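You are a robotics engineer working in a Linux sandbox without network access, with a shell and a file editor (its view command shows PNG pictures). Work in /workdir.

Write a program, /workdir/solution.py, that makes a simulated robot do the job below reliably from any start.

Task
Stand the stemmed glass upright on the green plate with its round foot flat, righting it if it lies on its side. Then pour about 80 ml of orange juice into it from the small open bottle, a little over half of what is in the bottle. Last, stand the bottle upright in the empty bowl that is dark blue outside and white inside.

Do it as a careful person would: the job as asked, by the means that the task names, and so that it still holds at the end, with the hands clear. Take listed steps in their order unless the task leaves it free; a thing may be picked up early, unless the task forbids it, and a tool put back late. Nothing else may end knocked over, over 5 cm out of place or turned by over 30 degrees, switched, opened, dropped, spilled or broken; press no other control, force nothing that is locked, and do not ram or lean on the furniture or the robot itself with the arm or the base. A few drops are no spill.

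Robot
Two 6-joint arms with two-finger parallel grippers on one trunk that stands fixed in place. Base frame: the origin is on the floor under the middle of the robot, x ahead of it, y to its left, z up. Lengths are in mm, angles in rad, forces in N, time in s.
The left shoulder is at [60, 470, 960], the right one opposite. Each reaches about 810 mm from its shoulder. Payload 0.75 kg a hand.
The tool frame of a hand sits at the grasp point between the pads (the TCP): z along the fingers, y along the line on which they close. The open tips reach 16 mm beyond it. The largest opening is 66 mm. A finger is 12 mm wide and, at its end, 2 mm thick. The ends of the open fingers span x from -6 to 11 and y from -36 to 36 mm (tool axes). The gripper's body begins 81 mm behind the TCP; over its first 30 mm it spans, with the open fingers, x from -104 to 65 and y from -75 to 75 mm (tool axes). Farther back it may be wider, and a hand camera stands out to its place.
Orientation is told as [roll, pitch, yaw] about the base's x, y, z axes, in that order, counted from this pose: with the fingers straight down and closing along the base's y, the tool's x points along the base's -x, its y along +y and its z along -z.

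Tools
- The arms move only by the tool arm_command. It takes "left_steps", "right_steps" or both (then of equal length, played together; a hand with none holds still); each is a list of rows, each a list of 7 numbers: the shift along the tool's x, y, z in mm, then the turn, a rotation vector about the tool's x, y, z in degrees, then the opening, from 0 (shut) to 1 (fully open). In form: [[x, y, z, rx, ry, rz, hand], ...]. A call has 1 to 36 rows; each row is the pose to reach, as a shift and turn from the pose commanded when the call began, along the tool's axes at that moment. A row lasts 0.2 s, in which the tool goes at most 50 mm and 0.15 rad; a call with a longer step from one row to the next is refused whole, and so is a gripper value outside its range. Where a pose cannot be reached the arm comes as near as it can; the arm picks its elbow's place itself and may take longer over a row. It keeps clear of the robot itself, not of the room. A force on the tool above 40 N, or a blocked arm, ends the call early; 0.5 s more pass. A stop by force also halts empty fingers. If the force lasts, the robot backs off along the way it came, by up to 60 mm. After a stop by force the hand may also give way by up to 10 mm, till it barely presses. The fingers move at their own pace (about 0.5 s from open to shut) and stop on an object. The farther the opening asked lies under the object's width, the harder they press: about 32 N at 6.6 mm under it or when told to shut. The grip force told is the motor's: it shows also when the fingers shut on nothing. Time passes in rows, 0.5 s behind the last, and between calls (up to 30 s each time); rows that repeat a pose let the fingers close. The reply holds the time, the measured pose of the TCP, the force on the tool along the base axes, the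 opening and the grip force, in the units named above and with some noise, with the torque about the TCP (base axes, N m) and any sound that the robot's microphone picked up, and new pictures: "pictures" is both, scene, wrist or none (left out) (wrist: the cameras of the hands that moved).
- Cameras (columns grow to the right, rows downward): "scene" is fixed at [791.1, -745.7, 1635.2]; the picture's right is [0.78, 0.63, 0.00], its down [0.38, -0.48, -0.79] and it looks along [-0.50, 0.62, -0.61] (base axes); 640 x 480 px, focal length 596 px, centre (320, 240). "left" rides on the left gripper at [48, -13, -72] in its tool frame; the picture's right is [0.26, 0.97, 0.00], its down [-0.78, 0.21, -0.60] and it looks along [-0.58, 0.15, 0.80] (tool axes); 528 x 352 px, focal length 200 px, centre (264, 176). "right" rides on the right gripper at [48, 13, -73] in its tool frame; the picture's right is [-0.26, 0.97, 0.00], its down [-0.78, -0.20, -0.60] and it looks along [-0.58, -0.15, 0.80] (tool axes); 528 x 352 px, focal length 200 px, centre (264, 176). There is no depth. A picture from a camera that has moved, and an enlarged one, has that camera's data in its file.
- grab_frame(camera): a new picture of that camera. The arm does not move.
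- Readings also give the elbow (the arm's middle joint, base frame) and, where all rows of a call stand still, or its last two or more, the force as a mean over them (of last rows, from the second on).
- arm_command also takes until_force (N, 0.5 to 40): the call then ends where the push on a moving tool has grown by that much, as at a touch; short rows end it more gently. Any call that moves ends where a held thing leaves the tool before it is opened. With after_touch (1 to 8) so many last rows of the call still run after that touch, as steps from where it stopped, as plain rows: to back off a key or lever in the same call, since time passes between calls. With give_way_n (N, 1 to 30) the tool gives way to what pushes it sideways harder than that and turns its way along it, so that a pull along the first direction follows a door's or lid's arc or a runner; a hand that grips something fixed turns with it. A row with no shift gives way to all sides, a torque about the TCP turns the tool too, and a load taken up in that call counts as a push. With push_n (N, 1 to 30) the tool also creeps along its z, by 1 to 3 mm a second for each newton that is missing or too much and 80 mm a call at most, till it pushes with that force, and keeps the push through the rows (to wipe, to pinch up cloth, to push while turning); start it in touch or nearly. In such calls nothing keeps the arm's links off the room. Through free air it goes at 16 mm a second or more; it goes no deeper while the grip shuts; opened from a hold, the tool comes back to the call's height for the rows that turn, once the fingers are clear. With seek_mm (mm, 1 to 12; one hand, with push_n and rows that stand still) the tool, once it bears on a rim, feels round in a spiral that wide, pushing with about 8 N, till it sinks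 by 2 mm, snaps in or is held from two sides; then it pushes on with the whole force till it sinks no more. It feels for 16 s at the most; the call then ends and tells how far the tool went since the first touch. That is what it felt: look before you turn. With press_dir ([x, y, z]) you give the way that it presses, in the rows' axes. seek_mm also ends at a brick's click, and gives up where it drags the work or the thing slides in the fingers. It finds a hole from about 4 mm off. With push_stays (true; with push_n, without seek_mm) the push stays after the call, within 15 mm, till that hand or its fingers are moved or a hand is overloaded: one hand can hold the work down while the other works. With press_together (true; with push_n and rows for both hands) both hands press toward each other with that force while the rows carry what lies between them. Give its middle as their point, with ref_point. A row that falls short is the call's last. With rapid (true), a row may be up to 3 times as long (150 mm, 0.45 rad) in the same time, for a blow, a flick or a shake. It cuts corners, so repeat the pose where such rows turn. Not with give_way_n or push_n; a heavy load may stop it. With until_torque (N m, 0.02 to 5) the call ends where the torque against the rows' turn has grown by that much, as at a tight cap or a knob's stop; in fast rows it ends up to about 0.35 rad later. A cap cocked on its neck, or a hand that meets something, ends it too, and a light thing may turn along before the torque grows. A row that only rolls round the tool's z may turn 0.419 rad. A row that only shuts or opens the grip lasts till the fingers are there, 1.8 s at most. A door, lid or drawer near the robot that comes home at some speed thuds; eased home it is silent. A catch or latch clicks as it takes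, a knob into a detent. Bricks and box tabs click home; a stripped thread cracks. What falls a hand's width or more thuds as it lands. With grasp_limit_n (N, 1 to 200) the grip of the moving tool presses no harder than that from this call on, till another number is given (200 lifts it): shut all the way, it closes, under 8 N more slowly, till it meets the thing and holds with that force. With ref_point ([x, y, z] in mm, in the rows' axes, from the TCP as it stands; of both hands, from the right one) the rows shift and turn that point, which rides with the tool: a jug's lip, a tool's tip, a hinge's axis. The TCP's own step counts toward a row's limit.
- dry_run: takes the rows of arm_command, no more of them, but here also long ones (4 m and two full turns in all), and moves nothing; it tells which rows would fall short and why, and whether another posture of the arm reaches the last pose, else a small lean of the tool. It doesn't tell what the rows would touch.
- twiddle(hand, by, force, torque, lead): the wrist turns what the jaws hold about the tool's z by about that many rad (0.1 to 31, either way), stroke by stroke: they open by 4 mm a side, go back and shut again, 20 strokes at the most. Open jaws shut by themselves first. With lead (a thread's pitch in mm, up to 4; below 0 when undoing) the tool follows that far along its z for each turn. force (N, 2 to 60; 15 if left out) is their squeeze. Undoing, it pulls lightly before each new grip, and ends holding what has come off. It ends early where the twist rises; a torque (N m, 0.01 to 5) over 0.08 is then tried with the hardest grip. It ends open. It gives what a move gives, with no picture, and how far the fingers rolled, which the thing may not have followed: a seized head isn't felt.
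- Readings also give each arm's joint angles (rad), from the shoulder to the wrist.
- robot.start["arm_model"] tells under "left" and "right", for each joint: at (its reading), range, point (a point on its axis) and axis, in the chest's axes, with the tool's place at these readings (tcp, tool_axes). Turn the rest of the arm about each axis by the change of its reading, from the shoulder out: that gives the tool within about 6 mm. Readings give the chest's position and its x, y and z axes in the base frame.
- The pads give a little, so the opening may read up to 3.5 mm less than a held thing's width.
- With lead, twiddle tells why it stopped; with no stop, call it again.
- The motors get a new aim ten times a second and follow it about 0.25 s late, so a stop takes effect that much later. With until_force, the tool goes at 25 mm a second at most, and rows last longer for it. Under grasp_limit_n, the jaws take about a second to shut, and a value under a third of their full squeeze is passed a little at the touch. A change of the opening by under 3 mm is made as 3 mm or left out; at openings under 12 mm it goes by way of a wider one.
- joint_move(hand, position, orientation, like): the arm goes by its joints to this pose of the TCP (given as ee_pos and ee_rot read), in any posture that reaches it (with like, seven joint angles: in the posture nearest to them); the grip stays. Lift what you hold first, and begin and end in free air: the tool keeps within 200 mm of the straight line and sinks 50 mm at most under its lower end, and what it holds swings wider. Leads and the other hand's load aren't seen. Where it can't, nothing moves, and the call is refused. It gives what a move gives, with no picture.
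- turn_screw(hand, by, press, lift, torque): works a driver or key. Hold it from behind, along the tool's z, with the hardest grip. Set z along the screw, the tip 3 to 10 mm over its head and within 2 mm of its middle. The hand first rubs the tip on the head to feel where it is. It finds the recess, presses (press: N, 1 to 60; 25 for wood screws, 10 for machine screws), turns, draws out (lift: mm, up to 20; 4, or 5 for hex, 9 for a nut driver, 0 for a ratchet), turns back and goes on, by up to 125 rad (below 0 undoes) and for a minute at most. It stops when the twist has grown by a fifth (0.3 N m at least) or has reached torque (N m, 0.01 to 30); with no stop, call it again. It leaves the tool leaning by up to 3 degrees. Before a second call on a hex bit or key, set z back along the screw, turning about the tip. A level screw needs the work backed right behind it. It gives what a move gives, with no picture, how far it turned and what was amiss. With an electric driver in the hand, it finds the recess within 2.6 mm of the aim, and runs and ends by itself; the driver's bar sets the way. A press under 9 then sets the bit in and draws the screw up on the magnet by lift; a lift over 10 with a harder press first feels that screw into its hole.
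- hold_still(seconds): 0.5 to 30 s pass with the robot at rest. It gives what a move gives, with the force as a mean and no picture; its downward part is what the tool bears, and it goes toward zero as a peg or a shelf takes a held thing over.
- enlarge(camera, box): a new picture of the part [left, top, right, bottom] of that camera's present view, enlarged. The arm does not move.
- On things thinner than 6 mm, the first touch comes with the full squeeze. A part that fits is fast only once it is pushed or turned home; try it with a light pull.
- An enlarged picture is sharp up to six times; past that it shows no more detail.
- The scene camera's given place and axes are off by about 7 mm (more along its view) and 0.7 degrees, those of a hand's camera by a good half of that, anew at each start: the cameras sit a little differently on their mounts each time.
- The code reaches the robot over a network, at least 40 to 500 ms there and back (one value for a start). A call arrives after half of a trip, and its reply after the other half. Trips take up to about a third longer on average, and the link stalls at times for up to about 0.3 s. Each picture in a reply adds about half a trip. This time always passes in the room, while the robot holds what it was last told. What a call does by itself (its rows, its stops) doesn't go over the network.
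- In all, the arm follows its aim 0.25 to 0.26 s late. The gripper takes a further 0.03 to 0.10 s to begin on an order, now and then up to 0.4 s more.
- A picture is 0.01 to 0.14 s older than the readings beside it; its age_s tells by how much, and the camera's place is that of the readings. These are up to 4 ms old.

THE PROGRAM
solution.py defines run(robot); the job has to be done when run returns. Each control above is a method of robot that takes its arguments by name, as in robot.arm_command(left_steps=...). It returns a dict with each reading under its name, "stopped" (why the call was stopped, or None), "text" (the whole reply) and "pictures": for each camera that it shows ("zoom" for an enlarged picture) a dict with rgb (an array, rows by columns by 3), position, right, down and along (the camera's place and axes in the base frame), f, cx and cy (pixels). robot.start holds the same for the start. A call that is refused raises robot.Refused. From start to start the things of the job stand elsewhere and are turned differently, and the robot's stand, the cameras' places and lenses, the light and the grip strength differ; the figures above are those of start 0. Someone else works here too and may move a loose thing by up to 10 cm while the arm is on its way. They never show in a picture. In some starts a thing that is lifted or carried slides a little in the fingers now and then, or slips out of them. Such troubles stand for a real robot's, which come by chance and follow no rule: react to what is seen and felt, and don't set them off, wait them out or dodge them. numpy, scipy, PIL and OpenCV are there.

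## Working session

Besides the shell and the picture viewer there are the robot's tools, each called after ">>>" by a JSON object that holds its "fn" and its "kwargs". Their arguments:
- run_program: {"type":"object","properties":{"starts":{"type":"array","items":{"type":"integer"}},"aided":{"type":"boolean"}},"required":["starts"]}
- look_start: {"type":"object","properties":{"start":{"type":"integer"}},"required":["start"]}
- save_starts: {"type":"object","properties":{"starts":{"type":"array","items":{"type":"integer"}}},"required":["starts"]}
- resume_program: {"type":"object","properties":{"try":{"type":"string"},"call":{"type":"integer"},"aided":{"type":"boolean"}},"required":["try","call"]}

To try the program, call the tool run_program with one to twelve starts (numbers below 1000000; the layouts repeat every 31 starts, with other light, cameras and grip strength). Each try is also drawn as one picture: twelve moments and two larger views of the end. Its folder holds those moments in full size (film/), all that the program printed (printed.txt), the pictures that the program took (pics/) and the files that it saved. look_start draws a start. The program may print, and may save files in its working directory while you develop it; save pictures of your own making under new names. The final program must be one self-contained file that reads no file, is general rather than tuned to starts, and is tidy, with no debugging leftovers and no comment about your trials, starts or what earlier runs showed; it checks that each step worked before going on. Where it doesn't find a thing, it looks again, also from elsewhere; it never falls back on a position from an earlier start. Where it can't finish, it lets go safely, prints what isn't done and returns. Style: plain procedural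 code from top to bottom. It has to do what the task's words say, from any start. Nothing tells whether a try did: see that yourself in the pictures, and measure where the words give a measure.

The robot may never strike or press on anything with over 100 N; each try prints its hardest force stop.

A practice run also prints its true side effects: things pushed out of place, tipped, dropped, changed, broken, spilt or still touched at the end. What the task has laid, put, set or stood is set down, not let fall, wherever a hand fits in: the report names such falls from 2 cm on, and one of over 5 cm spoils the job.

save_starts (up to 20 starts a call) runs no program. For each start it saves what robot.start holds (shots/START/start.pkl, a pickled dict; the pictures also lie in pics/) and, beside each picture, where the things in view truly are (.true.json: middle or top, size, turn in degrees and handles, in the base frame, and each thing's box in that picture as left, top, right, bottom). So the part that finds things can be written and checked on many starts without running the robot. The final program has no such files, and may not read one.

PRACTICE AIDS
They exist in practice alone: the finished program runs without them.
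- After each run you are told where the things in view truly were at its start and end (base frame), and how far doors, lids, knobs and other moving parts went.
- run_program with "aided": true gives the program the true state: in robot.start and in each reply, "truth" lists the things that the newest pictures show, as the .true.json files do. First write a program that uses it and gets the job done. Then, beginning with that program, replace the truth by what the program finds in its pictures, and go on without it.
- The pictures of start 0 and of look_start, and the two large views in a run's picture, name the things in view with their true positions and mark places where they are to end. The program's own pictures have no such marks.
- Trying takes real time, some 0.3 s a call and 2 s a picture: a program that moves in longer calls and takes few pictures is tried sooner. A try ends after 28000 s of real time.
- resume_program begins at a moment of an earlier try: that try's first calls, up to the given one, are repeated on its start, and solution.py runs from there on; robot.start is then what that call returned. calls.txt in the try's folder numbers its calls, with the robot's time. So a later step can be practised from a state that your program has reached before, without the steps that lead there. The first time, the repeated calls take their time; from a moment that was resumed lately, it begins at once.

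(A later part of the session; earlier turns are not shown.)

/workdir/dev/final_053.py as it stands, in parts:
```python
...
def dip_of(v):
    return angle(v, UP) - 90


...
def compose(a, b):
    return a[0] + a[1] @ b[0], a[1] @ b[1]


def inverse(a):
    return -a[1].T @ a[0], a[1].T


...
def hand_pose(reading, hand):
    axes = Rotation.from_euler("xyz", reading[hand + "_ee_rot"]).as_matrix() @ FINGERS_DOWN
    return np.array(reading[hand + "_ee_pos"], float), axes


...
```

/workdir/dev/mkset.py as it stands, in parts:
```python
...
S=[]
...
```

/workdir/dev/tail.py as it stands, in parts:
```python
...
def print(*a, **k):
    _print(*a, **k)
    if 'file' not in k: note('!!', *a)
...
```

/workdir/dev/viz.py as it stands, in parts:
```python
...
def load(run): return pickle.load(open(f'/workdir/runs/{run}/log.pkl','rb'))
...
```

```bash
cd /workdir; sed -n 1,110p src/a_base.py; for d in runs/053_*; do echo $d; cat $d/printed.txt | head -5; done; python - <<'E'
from PIL import Image
import glob
ds=sorted(glob.glob('runs/053_*'))
W=Image.new('RGB',(4*480,3*360))
for i,d in enumerate(ds):
    im=Image.open(d+'/film.png').convert('RGB').crop((53,600,587,1000)).resize((480,360))
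    W.paste(im,(480*(i%4),360*(i//4)))
W.save('dev/v.png')
E
```

```text
"""Stand a stemmed glass on a plate, pour 80 ml of juice into it, and stand the bottle in a bowl.

Lengths are in mm. A pose is a pair (position, 3 x 3 matrix of axes) in the base frame. The arms'
readings are some degrees off, so every fine move goes by what a camera sees relative to a hand,
or by what it sees of two things at once.
"""
from types import SimpleNamespace

import cv2
import numpy as np
from scipy.linalg import block_diag
from scipy.spatial.transform import Rotation

COUNTER = 900.0
WANTED_ML = 80.0
UP = np.array([0.0, 0.0, 1.0])
UNMOVED = (np.zeros(3), np.eye(3))
WORKSPACE = (np.array([450.0, 0.0, COUNTER]), 520.0)       # middle and radius of what the hands reach of the counter
TRIES = 10                                                 # how many troubles are worked round before giving up

# The robot.
HANDS = ("left", "right")
OTHER = {"left": "right", "right": "left"}
SHOULDERS = {"left": np.array([60.0, 470.0, 960.0]), "right": np.array([60.0, -470.0, 960.0])}
UPPER_ARM = (59.55, 300.0)                                 # the elbow's place: ahead of and above the shoulder
FOREARM = 300.0
HAND_LENGTH = 199.7
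LONGEST_SPAN = 582.0                                       # shoulder to wrist; a straighter arm feels forces that aren't there
RESTING = {"left": ((230, 300, 1170), 60), "right": ((230, -260, 1170), -8)}  # place and dip, clear of the counter
EMPTY_GRIP = 2.5                                           # shut fingers that read less hold nothing
FINGERS_DOWN = np.diag([-1.0, 1.0, -1.0])
FINGER_END = np.array([(-12.0, 35.9, -20), (-0.9, 33.3, 16), (9.0, 33.6, 16), (18.1, 39.4, -15)])  # its corners, tool frame

# The things, each in its own frame: origin in the middle of its base, z along its axis.
GLASS_HEIGHT = 154.0
GLASS_RINGS = ((39.7, 0.8), (49.5, 110.0), (52.5, 153.3))  # radius and height of foot, bowl's base, rim
STEM = ((3.8, 22.0), (3.8, 92.0))                          # radius and height at both ends
GLASS_WALL = ((50.7, 116.0), (52.7, 149.0))
BOTTLE_HEIGHT = 127.5
BOTTLE_HALF_WIDTH = 23.8
BOTTLE_CHAMFER = 4.5
BOTTLE_SHOULDER = 94.0
BOTTLE_NECK = (18.2, 112.0)
BOTTLE_MOUTH = (16.0, 127.5)
JUICE_HALF_WIDTH = 23.4
JUICE_POWER = 3.2                                          # the cavity's section is a superellipse
JUICE_BEVEL = (2.2, 2.3, 5.7)                              # inset and height of its floor, height of its wall's foot
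ML_PER_MM = 1.92
USUAL_LEVEL = 72.0                                         # of a bottle that holds somewhat under twice the wanted amount
SPILLING = ((10, 20, 34, 50.5, 67.5, 81, 92),              # juice levels
            (95, 90, 85, 80, 75, 70, 64))                  # and the tilts at which they run over

# How far a fit may stray from its guess: mm along, across and above the line of sight, degrees
# about these three ways, mm of juice level. What a view can't tell is fixed.
FIXED = 1e-3
ANY_POSE = (20, 20, 20, 4, 4, 4, FIXED)
SIDE_ON = (20, 20, 20, 4, FIXED, 4, FIXED)
SIDE_ON_AND_LEVEL = (20, 20, 20, 4, FIXED, 4, 12)
LEVEL_AT_REST = (8, 8, 5, 3, FIXED, 3, 24)
BETWEEN_PADS = (8, 1, 8, 1, 6, 1, 2)

# The grasps: height on the thing, and how far the fingers dip while it is upright.
GLASS_GRIP, GLASS_DIP = 65.0, 15.0
LEAST_DIP = 11.0                                           # with less, the hand would meet the plate's rim
MOST_LEAN = 15.0                                           # from which the glass is still rocked onto its foot
CARRY_GRIP, CARRY_DIP = 80.0, 52.0                         # the left hand on the bottle
LONGEST_SLIDE = BOTTLE_HEIGHT - CARRY_GRIP                 # till it hangs by its lip
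POUR_GRIP, POUR_DIP = 34.0, 2.0                            # the right hand on the bottle
POUR_SHORT, POUR_ABOVE = 2.0, 40.0                         # the tipped bottle's mouth, from the middle of the glass's rim
POUR_AHEAD = 10.0                                          # any farther past the glass's middle, the hand would meet its rim
POUR_BACK = 80.0                                           # how far the bottle is drawn back between helpings
HANDOVER = np.array([200.0, 60.0, 1050.0])                 # the bottle's base when it changes hands
HANDOVER_AZIMUTHS = {"left": -104.8, "right": 75.2}        # the right hand points away from its shoulder there


# ---------------------------------------------------------------- geometry

def unit(v):
    return np.asarray(v, float) / np.linalg.norm(v, axis=-1, keepdims=True)


def turn(vector):
    return Rotation.from_rotvec(vector).as_matrix()


def turn_of(matrix):
    return Rotation.from_matrix(matrix).as_rotvec()


def angle(a, b):
    """Angle between two directions, in degrees."""
    return np.degrees(np.arccos(np.clip(unit(a) @ unit(b), -1, 1)))


def swing(a, b):
    """The smallest turn that takes direction a to direction b."""
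    axis = np.cross(unit(a), unit(b))
    return turn(axis / max(np.linalg.norm(axis), 1e-9) * np.radians(angle(a, b)))


def heading(azimuth):
    return np.array([np.cos(np.radians(azimuth)), np.sin(np.radians(azimuth)), 0.0])


def azimuth_of(v):
    return np.degrees(np.arctan2(v[1], v[0]))


def dip_of(v):
    return angle(v, UP) - 90
runs/053_start214315
While standing the glass on the plate: the glass has pivoted too far in the fingers.
Done: the glass stands on the plate with about 84 ml in it, the bottle in the bowl.
runs/053_start241228
While standing the glass on the plate: the glass is not where it was.
While standing the glass on the plate: the glass has pivoted too far in the fingers.
Done: the glass stands on the plate with about 77 ml in it, the bottle in the bowl.
runs/053_start346885
While standing the bottle in the bowl: the left arm did not get through: stopped in row 2 (left hand): the force on the tool passed its limit at 40 N (the readings are from after the stop) (hand on the other arm); the commanded pose is now the measured one.
Done: the glass stands on the plate with about 79 ml in it, the bottle in the bowl.
runs/053_start508526
While standing the glass on the plate: the glass is not where it was.
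Done: the glass stands on the plate with about 81 ml in it, the bottle in the bowl.
runs/053_start528060
Done: the glass stands on the plate with about 83 ml in it, the bottle in the bowl.
runs/053_start593816
While standing the glass on the plate: the glass is not where it was.
Done: the glass stands on the plate with about 77 ml in it, the bottle in the bowl.
runs/053_start663113
Done: the glass stands on the plate with about 82 ml in it, the bottle in the bowl.
runs/053_start705342
While standing the glass on the plate: the right arm did not get through: stopped in row 6 (right hand): the held thing left the tool; the commanded pose is now the measured one.
While standing the glass on the plate: the glass has pivoted too far in the fingers.
Done: the glass stands on the plate with about 85 ml in it, the bottle in the bowl.
runs/053_start824266
Done: the glass stands on the plate with about 78 ml in it, the bottle in the bowl.
runs/053_start90516
While standing the glass on the plate: the glass has pivoted too far in the fingers.
Done: the glass stands on the plate with about 82 ml in it, the bottle in the bowl.
runs/053_start918720
While standing the glass on the plate: the glass has pivoted too far in the fingers.
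While standing the glass on the plate: the glass was not found within reach.
While standing the glass on the plate: the glass was not found within reach.
While standing the glass on the plate: the glass was not found within reach.
While standing the glass on the plate: the glass was not found within reach.
runs/053_start920763
Done: the glass stands on the plate with about 80 ml in it, the bottle in the bowl.
```

View /workdir/dev/v.png

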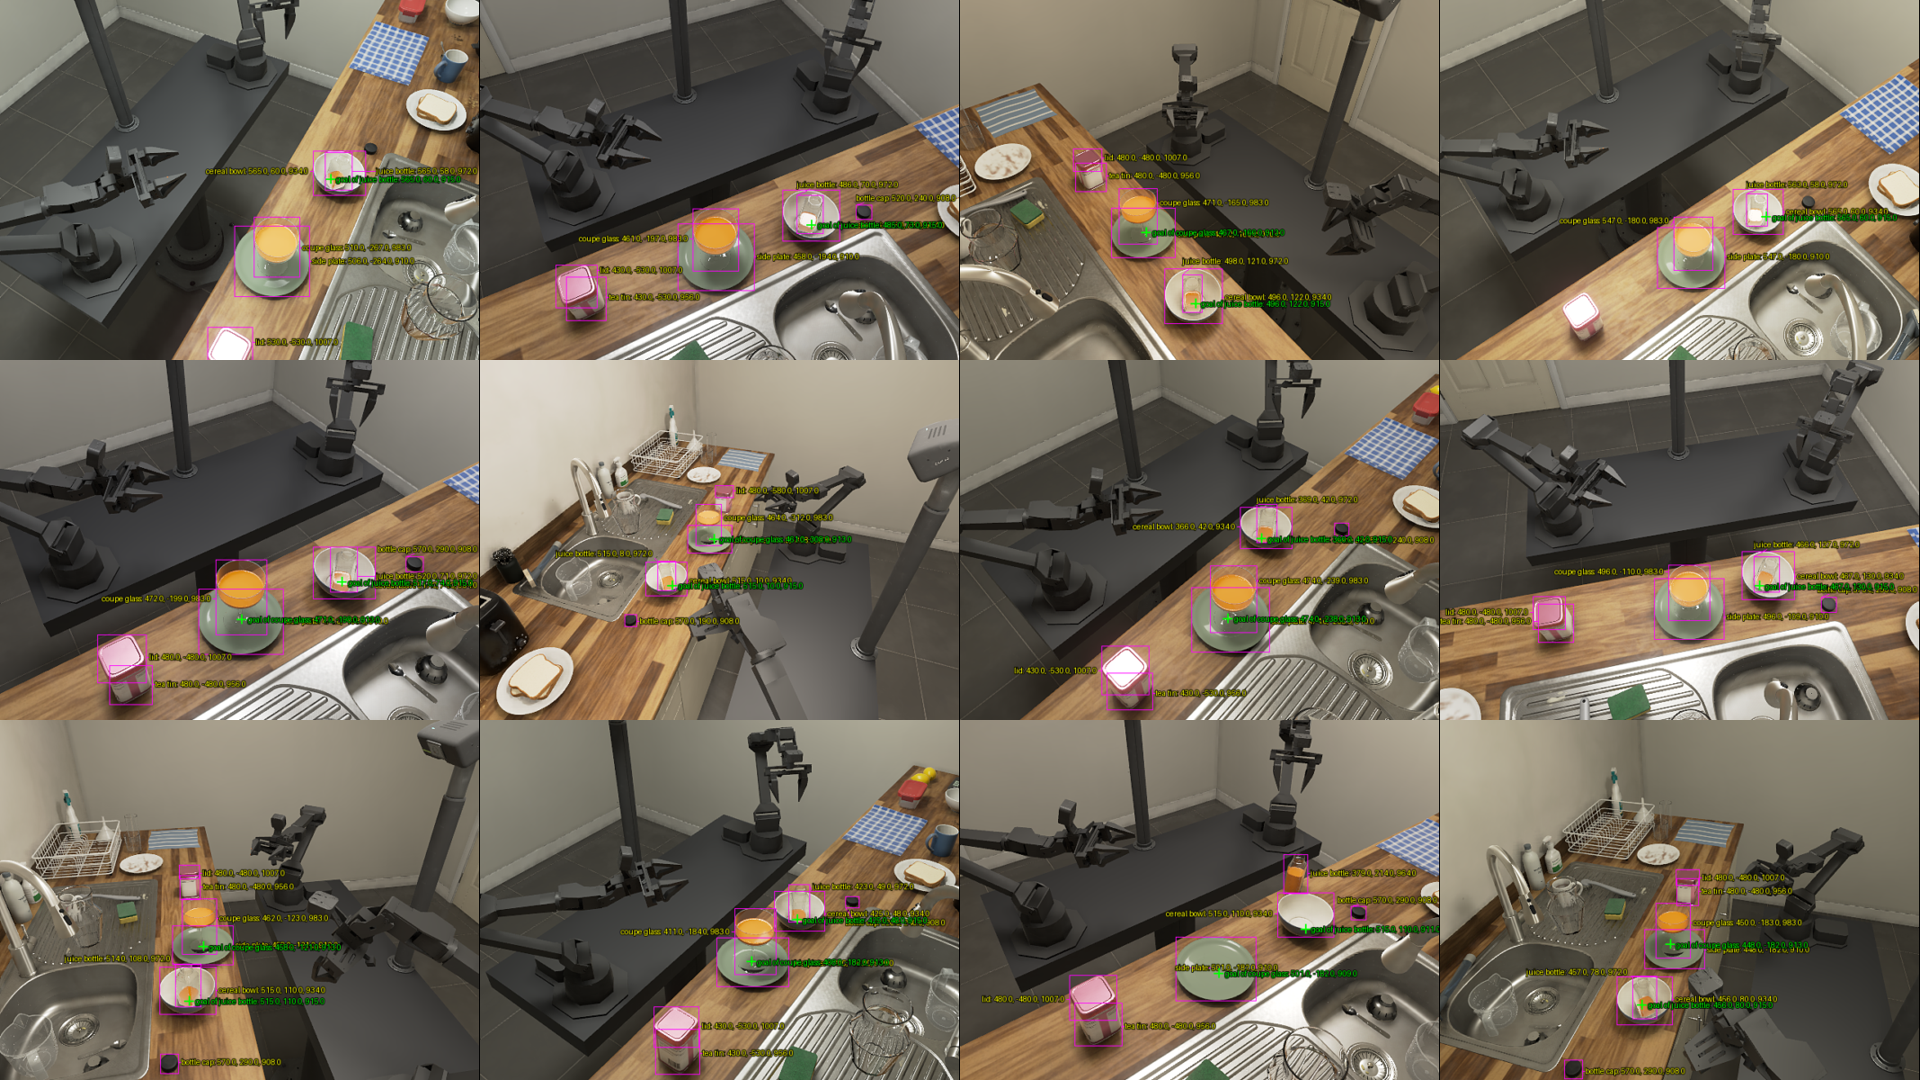

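```bash
cd /workdir; cat > solution.py <<'E'
import numpy as np
def run(robot):
    def say(r):
        g=[t for t in r.get('truth') or [] if 'coupe' in t['name']]
        print(r['time'], r['right_ee_pos'], r['right_ee_rot'], r['right_grip_width'], r['right_contact_force'], g and {k:v for k,v in g[0].items() if k in('centre','tilt','yaw')})
    r=robot.start; print(r['text'][-300:])
    for i in range(5):
        z=robot.enlarge(camera='scene', box=[150,220,390,400])
        rr=dict(r); rr.update(z); say(rr)
        if i==0: robot.grab_frame(camera='right')
        r=robot.hold_still(seconds=0.5); print([l for l in r['text'].split('\n') if 'sound' in l or 'heard' in l])
E
```

```text
(no output)
```

>>> {"fn": "resume_program", "kwargs": {"try": "053_start918720", "call": 37, "aided": true}}

```text
start 918720: the program ran to its end; ended at 77 s after 11 calls; force stops 0; side effects: coupe is still touched; tea tin/cap is still touched; picture: runs/054_start918720/film.png
truly, at the start (base frame, mm): coupe glass middle [486.0, -342.0, 957.0], turned -58.0 degrees; side plate middle [501.0, -182.0, 910.0], turned 48.0 degrees; juice bottle middle [379.0, 214.0, 964.0], turned -155.0 degrees; cereal bowl middle [515.0, 110.0, 934.0], turned -90.0 degrees; lid middle [480.0, -480.0, 1007.0], turned -90.0 degrees; tea tin middle [480.0, -480.0, 956.0], turned -90.0 degrees; bottle cap middle [570.0, 290.0, 908.0], turned -90.0 degrees
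truly, at the end (base frame, mm): coupe glass middle [492.0, -338.0, 974.0], turned 3.0 degrees; side plate middle [501.0, -182.0, 910.0], turned 48.0 degrees; juice bottle middle [379.0, 214.0, 964.0], turned -155.0 degrees; cereal bowl middle [515.0, 110.0, 934.0], turned -90.0 degrees; tea tin middle [480.0, -479.0, 957.0], turned -90.0 degrees; lid middle [480.0, -478.0, 1008.0], turned -90.0 degrees; sponge middle [725.0, -380.0, 914.0]; cut glass carafe middle [844.0, -249.0, 994.0], turned -82.0 degrees; bottle cap middle [570.0, 290.0, 908.0], turned -90.0 degrees
truly, parts that move: spray rocker turns from 12 (shut) to 0 (open) degrees: 0 at the start, 0 to 0 on the way, 0 at the end; spray head slides from 0 (shut) to 150 (open) mm: -0 at the start, -0 to -0 on the way, -0 at the end
pper_force: 25.9
right_joint angles: [0.065, 0.253, 0.0, 1.599, 0.476, 1.237, -1.639]
right_elbow: [193.1, -461.1, 1235.0]
right joints allow a turn about the tool's z of: [4.712, -1.396]
chest position: [-0.3, 0.3, 960.0]
chest axes: [[1.0, 0.0, 0.0004], [0.0, 1.0, -0.0003], [-0.0004, 0.0003, 1.0]]
67.7 [490.5, -354.8, 972.8] [-0.051, -0.456, 1.567] 6.9 [11.6, 1.0, 24.5] {'centre': [493.0, -338.0, 974.0], 'yaw': 3.0, 'tilt': 92}
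[]
69.8 [490.4, -354.8, 972.8] [-0.052, -0.455, 1.569] 6.9 [9.1, 0.9, 24.5] {'centre': [493.0, -338.0, 974.0], 'yaw': 3.0, 'tilt': 92}
[]
71.4 [490.3, -354.7, 972.8] [-0.054, -0.456, 1.571] 6.9 [8.5, 0.7, 23.7] {'centre': [493.0, -338.0, 974.0], 'yaw': 3.0, 'tilt': 92}
[]
73.1 [490.2, -354.7, 972.7] [-0.054, -0.456, 1.573] 6.9 [7.8, 0.2, 23.1] {'centre': [493.0, -338.0, 974.0], 'yaw': 3.0, 'tilt': 92}
[]
74.8 [490.2, -354.7, 972.7] [-0.054, -0.456, 1.573] 6.9 [7.1, 0.4, 23.5] {'centre': [493.0, -338.0, 974.0], 'yaw': 3.0, 'tilt': 92}
[]
```

>>> {"fn": "resume_program", "kwargs": {"try": "053_start918720", "call": 38, "aided": true}}

```text
start 918720: the program ran to its end; ended at 78 s after 11 calls; force stops 0; side effects: none; picture: runs/055_start918720/film.png
truly, at the start (base frame, mm): coupe glass middle [486.0, -342.0, 957.0], turned -58.0 degrees; side plate middle [501.0, -182.0, 910.0], turned 48.0 degrees; juice bottle middle [379.0, 214.0, 964.0], turned -155.0 degrees; cereal bowl middle [515.0, 110.0, 934.0], turned -90.0 degrees; lid middle [480.0, -480.0, 1007.0], turned -90.0 degrees; tea tin middle [480.0, -480.0, 956.0], turned -90.0 degrees; bottle cap middle [570.0, 290.0, 908.0], turned -90.0 degrees
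truly, at the end (base frame, mm): coupe glass middle [485.0, -352.0, 956.0], turned -56.0 degrees; side plate middle [501.0, -182.0, 910.0], turned 48.0 degrees; juice bottle middle [379.0, 214.0, 964.0], turned -155.0 degrees; cereal bowl middle [515.0, 110.0, 934.0], turned -90.0 degrees; lid middle [480.0, -480.0, 1007.0], turned -90.0 degrees; tea tin middle [480.0, -480.0, 956.0], turned -90.0 degrees; sponge middle [725.0, -380.0, 914.0]; cut glass carafe middle [844.0, -249.0, 994.0], turned -82.0 degrees; dish brush middle [810.0, -495.0, 917.0], turned -2.0 degrees; bottle cap middle [570.0, 290.0, 908.0], turned -90.0 degrees
65.8
right_gripper_force: 0.0
right_joint angles: [0.066, 0.253, 0.0, 1.569, 0.466, 1.304, -1.611]
right_elbow: [192.0, -460.9, 1236.0]
right joints allow a turn about the tool's z of: [4.538, -1.396]
chest position: [-0.0, -0.0, 960.0]
chest axes: [[1.0, 0.0, 0.0], [0.0, 1.0, 0.0], [0.0, 0.0, 1.0]]
69.5 [484.7, -355.4, 981.0] [-0.005, -0.452, 1.555] 65.8 [-14.9, -1.2, -5.1] {'centre': [486.0, -352.0, 956.0], 'yaw': -55.0, 'tilt': 77}
[]
71.5 [485.1, -355.3, 981.5] [-0.007, -0.452, 1.555] 65.8 [-12.5, -1.2, -3.7] {'centre': [485.0, -352.0, 956.0], 'yaw': -56.0, 'tilt': 77}
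[]
73.2 [485.4, -354.9, 981.8] [-0.007, -0.452, 1.557] 65.8 [-11.3, -0.8, -4.0] {'centre': [485.0, -352.0, 956.0], 'yaw': -56.0, 'tilt': 77}
[]
74.9 [485.6, -354.8, 982.0] [-0.009, -0.452, 1.557] 65.8 [-11.0, -0.6, -3.4] {'centre': [485.0, -352.0, 956.0], 'yaw': -56.0, 'tilt': 77}
[]
76.5 [485.8, -354.8, 982.2] [-0.009, -0.452, 1.557] 65.8 [-9.7, -0.9, -2.7] {'centre': [485.0, -352.0, 956.0], 'yaw': -56.0, 'tilt': 77}
[]
```

>>> {"fn": "resume_program", "kwargs": {"try": "053_start918720", "call": 39, "aided": true}}

```text
start 918720: the program ran to its end; ended at 82 s after 11 calls; force stops 0; side effects: none; picture: runs/056_start918720/film.png
truly, at the start (base frame, mm): coupe glass middle [486.0, -342.0, 957.0], turned -58.0 degrees; side plate middle [501.0, -182.0, 910.0], turned 48.0 degrees; juice bottle middle [379.0, 214.0, 964.0], turned -155.0 degrees; cereal bowl middle [515.0, 110.0, 934.0], turned -90.0 degrees; lid middle [480.0, -480.0, 1007.0], turned -90.0 degrees; tea tin middle [480.0, -480.0, 956.0], turned -90.0 degrees; bottle cap middle [570.0, 290.0, 908.0], turned -90.0 degrees
truly, at the end (base frame, mm): coupe glass middle [485.0, -352.0, 956.0], turned -56.0 degrees; side plate middle [501.0, -182.0, 910.0], turned 48.0 degrees; juice bottle middle [379.0, 214.0, 964.0], turned -155.0 degrees; cereal bowl middle [515.0, 110.0, 934.0], turned -90.0 degrees; lid middle [480.0, -480.0, 1007.0], turned -90.0 degrees; tea tin middle [480.0, -480.0, 956.0], turned -90.0 degrees; sponge middle [725.0, -380.0, 914.0]; dish brush middle [810.0, -495.0, 917.0], turned -2.0 degrees; cut glass carafe middle [844.0, -249.0, 994.0], turned -82.0 degrees; bottle cap middle [570.0, 290.0, 908.0], turned -90.0 degrees
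65.8
right_gripper_force: 0.0
right_joint angles: [-0.058, 0.248, 0.0, 1.182, 0.456, 1.73, -1.539]
right_elbow: [191.1, -477.1, 1236.0]
right joints allow a turn about the tool's z of: [4.538, -1.396]
chest position: [-0.0, -0.0, 960.0]
chest axes: [[1.0, 0.0, 0.0], [0.0, 1.0, 0.0], [0.0, 0.0, 1.0]]
72.8 [486.3, -407.5, 1099.0] [0.015, -0.451, 1.548] 65.8 [-9.3, 2.2, -11.3] {'centre': [485.0, -352.0, 956.0], 'yaw': -56.0, 'tilt': 77}
[]
74.9 [486.5, -407.6, 1099.9] [0.014, -0.451, 1.55] 65.8 [-6.9, 1.9, -8.0] {'centre': [485.0, -352.0, 956.0], 'yaw': -56.0, 'tilt': 77}
[]
76.6 [486.5, -407.7, 1100.4] [0.012, -0.45, 1.55] 65.8 [0.2, 0.7, -4.3] {'centre': [485.0, -352.0, 956.0], 'yaw': -56.0, 'tilt': 77}
[]
78.2 [486.7, -407.9, 1100.6] [0.01, -0.45, 1.55] 65.8 [0.5, 0.0, -3.7] {'centre': [485.0, -352.0, 956.0], 'yaw': -56.0, 'tilt': 77}
[]
79.9 [486.8, -408.0, 1101.0] [0.01, -0.45, 1.55] 65.8 [0.6, 0.1, -1.6] {'centre': [485.0, -352.0, 956.0], 'yaw': -56.0, 'tilt': 77}
[]
```

```bash
cd /workdir; cp dev/final_053.py solution.py; cat > dev/t80.py <<'E'
import pickle,glob,sys,re,numpy as np
sys.path.insert(0,'/workdir'); import importlib.util
sp=importlib.util.spec_from_file_location('S','/workdir/dev/final_053.py'); S=importlib.util.module_from_spec(sp); sp.loader.exec_module(S)
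np.set_printoptions(precision=0,suppress=True)
for d in sorted(glob.glob('/workdir/runs/0[45]*/log.pkl')):
    n=int(d.split('/')[3][:3])
    if n<42: continue
    L=pickle.load(open(d,'rb')); last=None; out=[]; tl=None; F=None
    for who,kw,r in L:
        if who=='fit':
            if kw['who'].startswith('stand_glass') and kw['outline'].startswith('glass') and kw['tag']=='search':
                hp=S.hand_pose(last,'right'); h=S.compose(S.inverse(hp),r['pose'])
                out.append('P %.0f (m%.2f, t%.0f, F%.0f)'%(15-S.dip_of(h[1][:,2]),r['match'],last['time']-tl,F))
        elif 'right_ee_pos' in r:
            last=r
            if who.startswith('lift<pick_glass'): tl=r['time']; F=r['right_gripper_force']
    print(d.split('/')[3], int(d.split('/')[3].split('start')[1])%31, out)
E
python dev/t80.py
```

```text
042_start259535 3 ['P 2 (m0.22, t18, F28)']
042_start364259 9 ['P 1 (m0.23, t15, F33)']
042_start632803 0 ['P 2 (m0.21, t16, F26)']
042_start662405 28 ['P -2 (m0.21, t15, F30)']
042_start701422 16 ['P -2 (m0.36, t16, F22)']
042_start751651 25 ['P -1 (m0.18, t16, F33)']
042_start753554 6 ['P -2 (m0.26, t16, F33)']
042_start807810 12 ['P 1 (m0.25, t16, F20)']
042_start854878 22 ['P 3 (m0.23, t15, F27)']
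042_start957423 19 ['P 2 (m0.24, t18, F33)']
043_start147946 14 ['P 1 (m0.25, t16, F23)']
043_start265804 10 ['P -1 (m0.29, t15, F26)']
043_start37459 11 ['P -2 (m0.25, t18, F26)']
043_start492752 7 ['P 2 (m0.27, t15, F33)']
043_start509 13 ['P 2 (m0.35, t16, F33)']
043_start582926 2 ['P -3 (m0.22, t15, F32)']
043_start595807 18 ['P 1 (m0.33, t16, F29)']
043_start673368 17 ['P 6 (m0.25, t16, F21)']
043_start774326 8 ['P -1 (m0.31, t17, F24)']
043_start805939 1 ['P -1 (m0.32, t15, F33)']
043_start81907 5 []
043_start834989 4 ['P 0 (m0.25, t16, F31)']
044_start153315 20 ['P 4 (m0.25, t16, F25)']
044_start329008 5 ['P 0 (m0.25, t16, F28)']
044_start371509 5 ['P -1 (m0.24, t16, F33)']
044_start401130 21 ['P 5 (m0.32, t16, F33)']
044_start49128 24 ['P -1 (m0.26, t16, F20)']
044_start544420 29 ['P 1 (m0.26, t17, F33)']
044_start592048 10 ['P 30 (m0.23, t18, F21)', 'P 6 (m0.22, t18, F21)']
044_start661284 23 ['P 2 (m0.25, t17, F29)']
044_start73651 26 ['P 57 (m0.23, t17, F23)', 'P 2 (m0.32, t17, F23)']
044_start834330 27 ['P 46 (m0.18, t16, F33)', 'P -0 (m0.21, t16, F33)']
044_start95696 30 ['P 2 (m0.19, t17, F27)']
044_start962905 14 ['P 0 (m0.22, t15, F26)', 'P 2 (m0.19, t57, F26)']
045_start73651 26 ['P -1 (m0.28, t17, F23)']
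046_start3 3 ['P -1 (m0.27, t16, F25)']
046_start7 7 ['P 11 (m0.31, t15, F23)']
047_start3 3 ['P -1 (m0.27, t16, F25)']
047_start7 7 ['P 12 (m0.30, t15, F23)']
048_start3 3 ['P 2 (m0.25, t16, F25)']
049_start12 12 []
049_start3 3 []
051_start395573 13 ['P 2 (m0.26, t18, F31)']
051_start830183 3 ['P 1 (m0.16, t16, F33)']
052_start112544 14 ['P 2 (m0.28, t15, F32)']
052_start386281 21 ['P 2 (m0.29, t17, F33)']
052_start395573 13 ['P 2 (m0.27, t18, F31)']
052_start62090 28 ['P -2 (m0.24, t18, F33)']
052_start633070 19 ['P 3 (m0.24, t16, F33)']
052_start674374 0 ['P 3 (m0.23, t16, F30)']
052_start830183 3 ['P 2 (m0.15, t16, F34)']
052_start845758 16 ['P 5 (m0.26, t17, F33)']
```

```bash
cd /workdir; for s in 241228 508526 593816; do echo $s $((s%31)); head -50 runs/053_start$s/calls.txt | awk '{printf "%s:%s:%s ", $1,$2,substr($4,1,3)}'; echo; ls runs/053_start$s/pics | grep png | head -20 | tr '\n' ' '; ls runs/053_start$s/film | tr '\n' ' '; echo; done; s=346885; echo $((s%31)); tail -75 runs/053_start$s/calls.txt | awk '{printf "%s:%s:%s ", $1,$2,substr($4,1,3)}'; ls runs/053_start$s/pics | grep png | tail -22 | tr '\n' ' '; ls runs/053_start$s/film | tr '\n' ' '
```

```text
241228 17
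1:0.3:enl 2:1.2:enl 3:5.5:joi 4:8.9:hol 5:9.3:enl 6:12.7:arm 7:14.3:hol 8:14.9:enl 9:17.4:arm 10:19.1:hol 11:19.6:enl 12:22.3:arm 13:24.4:arm 14:27.5:arm 15:29.9:joi 16:33.3:hol 17:33.8:enl 18:38.9:arm 19:41.9:joi 20:45.5:hol 21:46.1:enl 22:51.1:hol 23:53.1:arm 24:55.4:joi 25:57.9:arm 26:60.2:joi 27:60.7:enl 28:63.5:joi 29:67.0:hol 30:67.5:enl 31:70.5:joi 32:74.0:hol 33:74.6:enl 34:79.9:joi 35:81.5:joi 36:84.4:joi 37:86.7:joi 38:90.1:arm 39:91.6:arm 40:93.0:arm 41:94.3:arm 42:95.7:arm 43:97.0:arm 44:98.4:arm 45:99.7:arm 46:101.2:arm 47:102.6:arm 48:104.0:arm 49:105.3:arm 50:106.8:arm 
000_left.png 000_right.png 000_scene.png 001_zoom.png 002_zoom.png 006_zoom.png 010_zoom.png 014_zoom.png 022_zoom.png 028_zoom.png 036_zoom.png 040_zoom.png 044_zoom.png 076_zoom.png 080_zoom.png 081_zoom.png 086_zoom.png 090_zoom.png 095_zoom.png 098_zoom.png 00_0s.png 01_24s.png 02_64s.png 03_93s.png 04_118s.png 05_152s.png 06_220s.png 07_277s.png 08_346s.png 09_440s.png 10_607s.png 11_703s.png 
508526 2
1:0.1:enl 2:0.9:enl 3:4.9:joi 4:8.0:hol 5:8.2:enl 6:11.5:arm 7:12.6:arm 8:13.9:hol 9:14.1:enl 10:16.5:arm 11:17.6:arm 12:18.6:arm 13:19.7:arm 14:21.1:hol 15:21.4:enl 16:23.4:arm 17:24.7:arm 18:26.6:arm 19:29.4:arm 20:31.4:joi 21:34.5:hol 22:34.7:enl 23:39.6:arm 24:42.5:joi 25:45.6:hol 26:45.8:enl 27:50.3:arm 28:51.7:hol 29:51.8:enl 30:52.5:enl 31:55.6:arm 32:57.0:arm 33:58.4:hol 34:58.5:enl 35:59.2:enl 36:61.5:arm 37:62.6:arm 38:63.9:hol 39:64.1:enl 40:64.8:enl 41:67.0:arm 42:68.2:arm 43:69.6:hol 44:69.8:enl 45:70.5:enl 46:73.2:hol 47:74.8:arm 48:76.9:joi 49:79.8:arm 50:82.0:joi 
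000_left.png 000_right.png 000_scene.png 001_zoom.png 002_zoom.png 006_zoom.png 011_zoom.png 018_zoom.png 027_zoom.png 033_zoom.png 037_zoom.png 038_zoom.png 043_zoom.png 044_zoom.png 049_zoom.png 050_zoom.png 055_zoom.png 056_zoom.png 064_zoom.png 068_zoom.png 00_0s.png 01_27s.png 02_57s.png 03_82s.png 04_104s.png 05_130s.png 06_174s.png 07_218s.png 08_278s.png 09_347s.png 10_461s.png 11_556s.png 
593816 11
1:0.3:enl 2:1.3:enl 3:5.7:joi 4:9.2:hol 5:9.6:enl 6:12.7:hol 7:14.6:arm 8:16.6:joi 9:18.6:arm 10:21.9:joi 11:22.3:enl 12:23.2:enl 13:28.7:joi 14:32.1:hol 15:32.6:enl 16:35.7:arm 17:37.2:arm 18:38.8:hol 19:39.2:enl 20:42.0:arm 21:43.7:hol 22:44.1:enl 23:46.7:arm 24:48.9:arm 25:52.0:arm 26:54.2:joi 27:57.7:hol 28:58.1:enl 29:62.7:arm 30:65.6:joi 31:69.0:hol 32:69.4:enl 33:73.7:arm 34:75.3:hol 35:75.8:enl 36:76.9:enl 37:80.4:arm 38:82.0:hol 39:82.4:enl 40:83.6:enl 41:86.5:arm 42:87.8:arm 43:89.5:hol 44:89.8:enl 45:91.0:enl 46:93.5:arm 47:94.8:arm 48:96.1:arm 49:97.5:arm 50:99.4:arm 
000_left.png 000_right.png 000_scene.png 001_zoom.png 002_zoom.png 006_zoom.png 014_zoom.png 015_zoom.png 019_zoom.png 024_zoom.png 028_zoom.png 036_zoom.png 042_zoom.png 046_zoom.png 047_zoom.png 051_zoom.png 052_zoom.png 057_zoom.png 058_zoom.png 070_zoom.png 00_0s.png 01_29s.png 02_49s.png 03_75s.png 04_99s.png 05_129s.png 06_151s.png 07_193s.png 08_249s.png 09_319s.png 10_378s.png 11_464s.png 
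26
181:331.6:arm 182:332.6:arm 183:333.9:hol 184:334.0:enl 185:335.6:arm 186:336.8:arm 187:338.0:arm 188:339.3:hol 189:339.4:enl 190:341.0:arm 191:342.2:arm 192:343.2:arm 193:344.8:hol 194:346.4:arm 195:349.7:arm 196:351.2:joi 197:353.0:arm 198:355.0:joi 199:355.1:enl 200:357.8:joi 201:360.9:hol 202:361.1:enl 203:362.7:arm 204:364.2:joi 205:367.3:hol 206:367.4:enl 207:370.0:arm 208:371.3:hol 209:371.4:enl 210:373.2:arm 211:374.6:hol 212:374.7:enl 213:376.3:arm 214:377.5:arm 215:378.8:hol 216:378.9:enl 217:380.9:arm 218:382.1:arm 219:383.4:hol 220:383.5:enl 221:386.1:arm 222:387.7:arm 223:389.3:arm 224:392.6:arm 225:394.1:joi 226:395.6:joi 227:398.4:joi 228:401.5:hol 229:401.6:enl 230:402.3:enl 231:405.0:arm 232:406.4:hol 233:406.5:enl 234:407.2:enl 235:409.8:arm 236:411.1:arm 237:412.4:hol 238:412.5:enl 239:412.8:enl 240:415.5:arm 241:416.9:arm 242:417.9:arm 243:418.9:arm 244:420.0:arm 245:421.0:arm 246:422.0:arm 247:423.1:arm 248:424.1:arm 249:425.7:arm 250:428.9:arm 251:430.7:joi 252:433.8:hol 253:433.9:enl 254:434.2:enl 255:437.6:joi 196_zoom.png 199_zoom.png 204_zoom.png 208_zoom.png 212_zoom.png 220_zoom.png 225_zoom.png 236_zoom.png 239_zoom.png 244_zoom.png 247_zoom.png 250_zoom.png 254_zoom.png 258_zoom.png 268_zoom.png 269_zoom.png 272_zoom.png 273_zoom.png 278_zoom.png 279_zoom.png 294_zoom.png 295_zoom.png 00_0s.png 01_26s.png 02_51s.png 03_69s.png 04_92s.png 05_116s.png 06_148s.png 07_186s.png 08_245s.png 09_293s.png 10_367s.png 11_438s.png 
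```

```bash
cd /workdir; cat runs/050*/printed.txt | cut -c1-150; python - <<'E'
from PIL import Image, ImageDraw
fs=[('241228','028'),('241228','044'),('508526','050'),('508526','056'),('593816','002'),('593816','006'),('593816','015'),('593816','019'),('346885','196'),('346885','199'),('346885','204'),('346885','208')]
W=Image.new('RGB',(4*480,3*340))
for i,(s,n) in enumerate(fs):
    im=Image.open(f'runs/053_start{s}/pics/{n}_zoom.png').convert('RGB'); k=min(480/im.size[0],340/im.size[1]); im=im.resize((int(im.size[0]*k),int(im.size[1]*k)))
    ImageDraw.Draw(im).text((4,4),s+' '+n,fill=(255,255,0))
    W.paste(im,(480*(i%4),340*(i//4)))
W.save('dev/v.png')
E
sed -n 150,200p runs/053_start346885/calls.txt | awk '{printf "%s:%s:%s ", $1,$2,substr($4,1,3)}'
```

```text
Done: the glass stands on the plate with about 79 ml in it, the bottle in the bowl.
Done: the glass stands on the plate with about 81 ml in it, the bottle in the bowl.
Done: the glass stands on the plate with about 84 ml in it, the bottle in the bowl.
While standing the glass on the plate: the glass has pivoted too far in the fingers.
Done: the glass stands on the plate with about 78 ml in it, the bottle in the bowl.
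While standing the bottle in the bowl: the left arm did not get through: out of reach.
While standing the bottle in the bowl: the left arm did not get through: out of reach.
Done: the glass stands on the plate with about 78 ml in it, the bottle in the bowl.
Done: the glass stands on the plate with about 81 ml in it, the bottle in the bowl.
Done: the glass stands on the plate with about 78 ml in it, the bottle in the bowl.
Done: the glass stands on the plate with about 78 ml in it, the bottle in the bowl.
Done: the glass stands on the plate with about 83 ml in it, the bottle in the bowl.
While pouring the juice: the fingers did not close on the bottle as they should.
Done: the glass stands on the plate with about 81 ml in it, the bottle in the bowl.
Done: the glass stands on the plate with about 81 ml in it, the bottle in the bowl.
Done: the glass stands on the plate with about 82 ml in it, the bottle in the bowl.
150:279.9:arm 151:281.3:arm 152:284.9:hol 153:290.3:arm 154:292.9:arm 155:294.3:hol 156:294.4:enl 157:295.9:enl 158:296.5:enl 159:297.2:enl 160:299.7:joi 161:301.7:arm 162:301.9:enl 163:303.9:joi 164:307.0:hol 165:307.1:enl 166:311.1:arm 167:312.6:joi 168:315.7:hol 169:315.8:enl 170:319.2:arm 171:320.3:arm 172:321.6:hol 173:321.7:enl 174:323.6:arm 175:324.6:arm 176:325.9:hol 177:326.1:enl 178:328.1:arm 179:329.3:arm 180:330.4:arm 181:331.6:arm 182:332.6:arm 183:333.9:hol 184:334.0:enl 185:335.6:arm 186:336.8:arm 187:338.0:arm 188:339.3:hol 189:339.4:enl 190:341.0:arm 191:342.2:arm 192:343.2:arm 193:344.8:hol 194:346.4:arm 195:349.7:arm 196:351.2:joi 197:353.0:arm 198:355.0:joi 199:355.1:enl 200:357.8:joi 
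```

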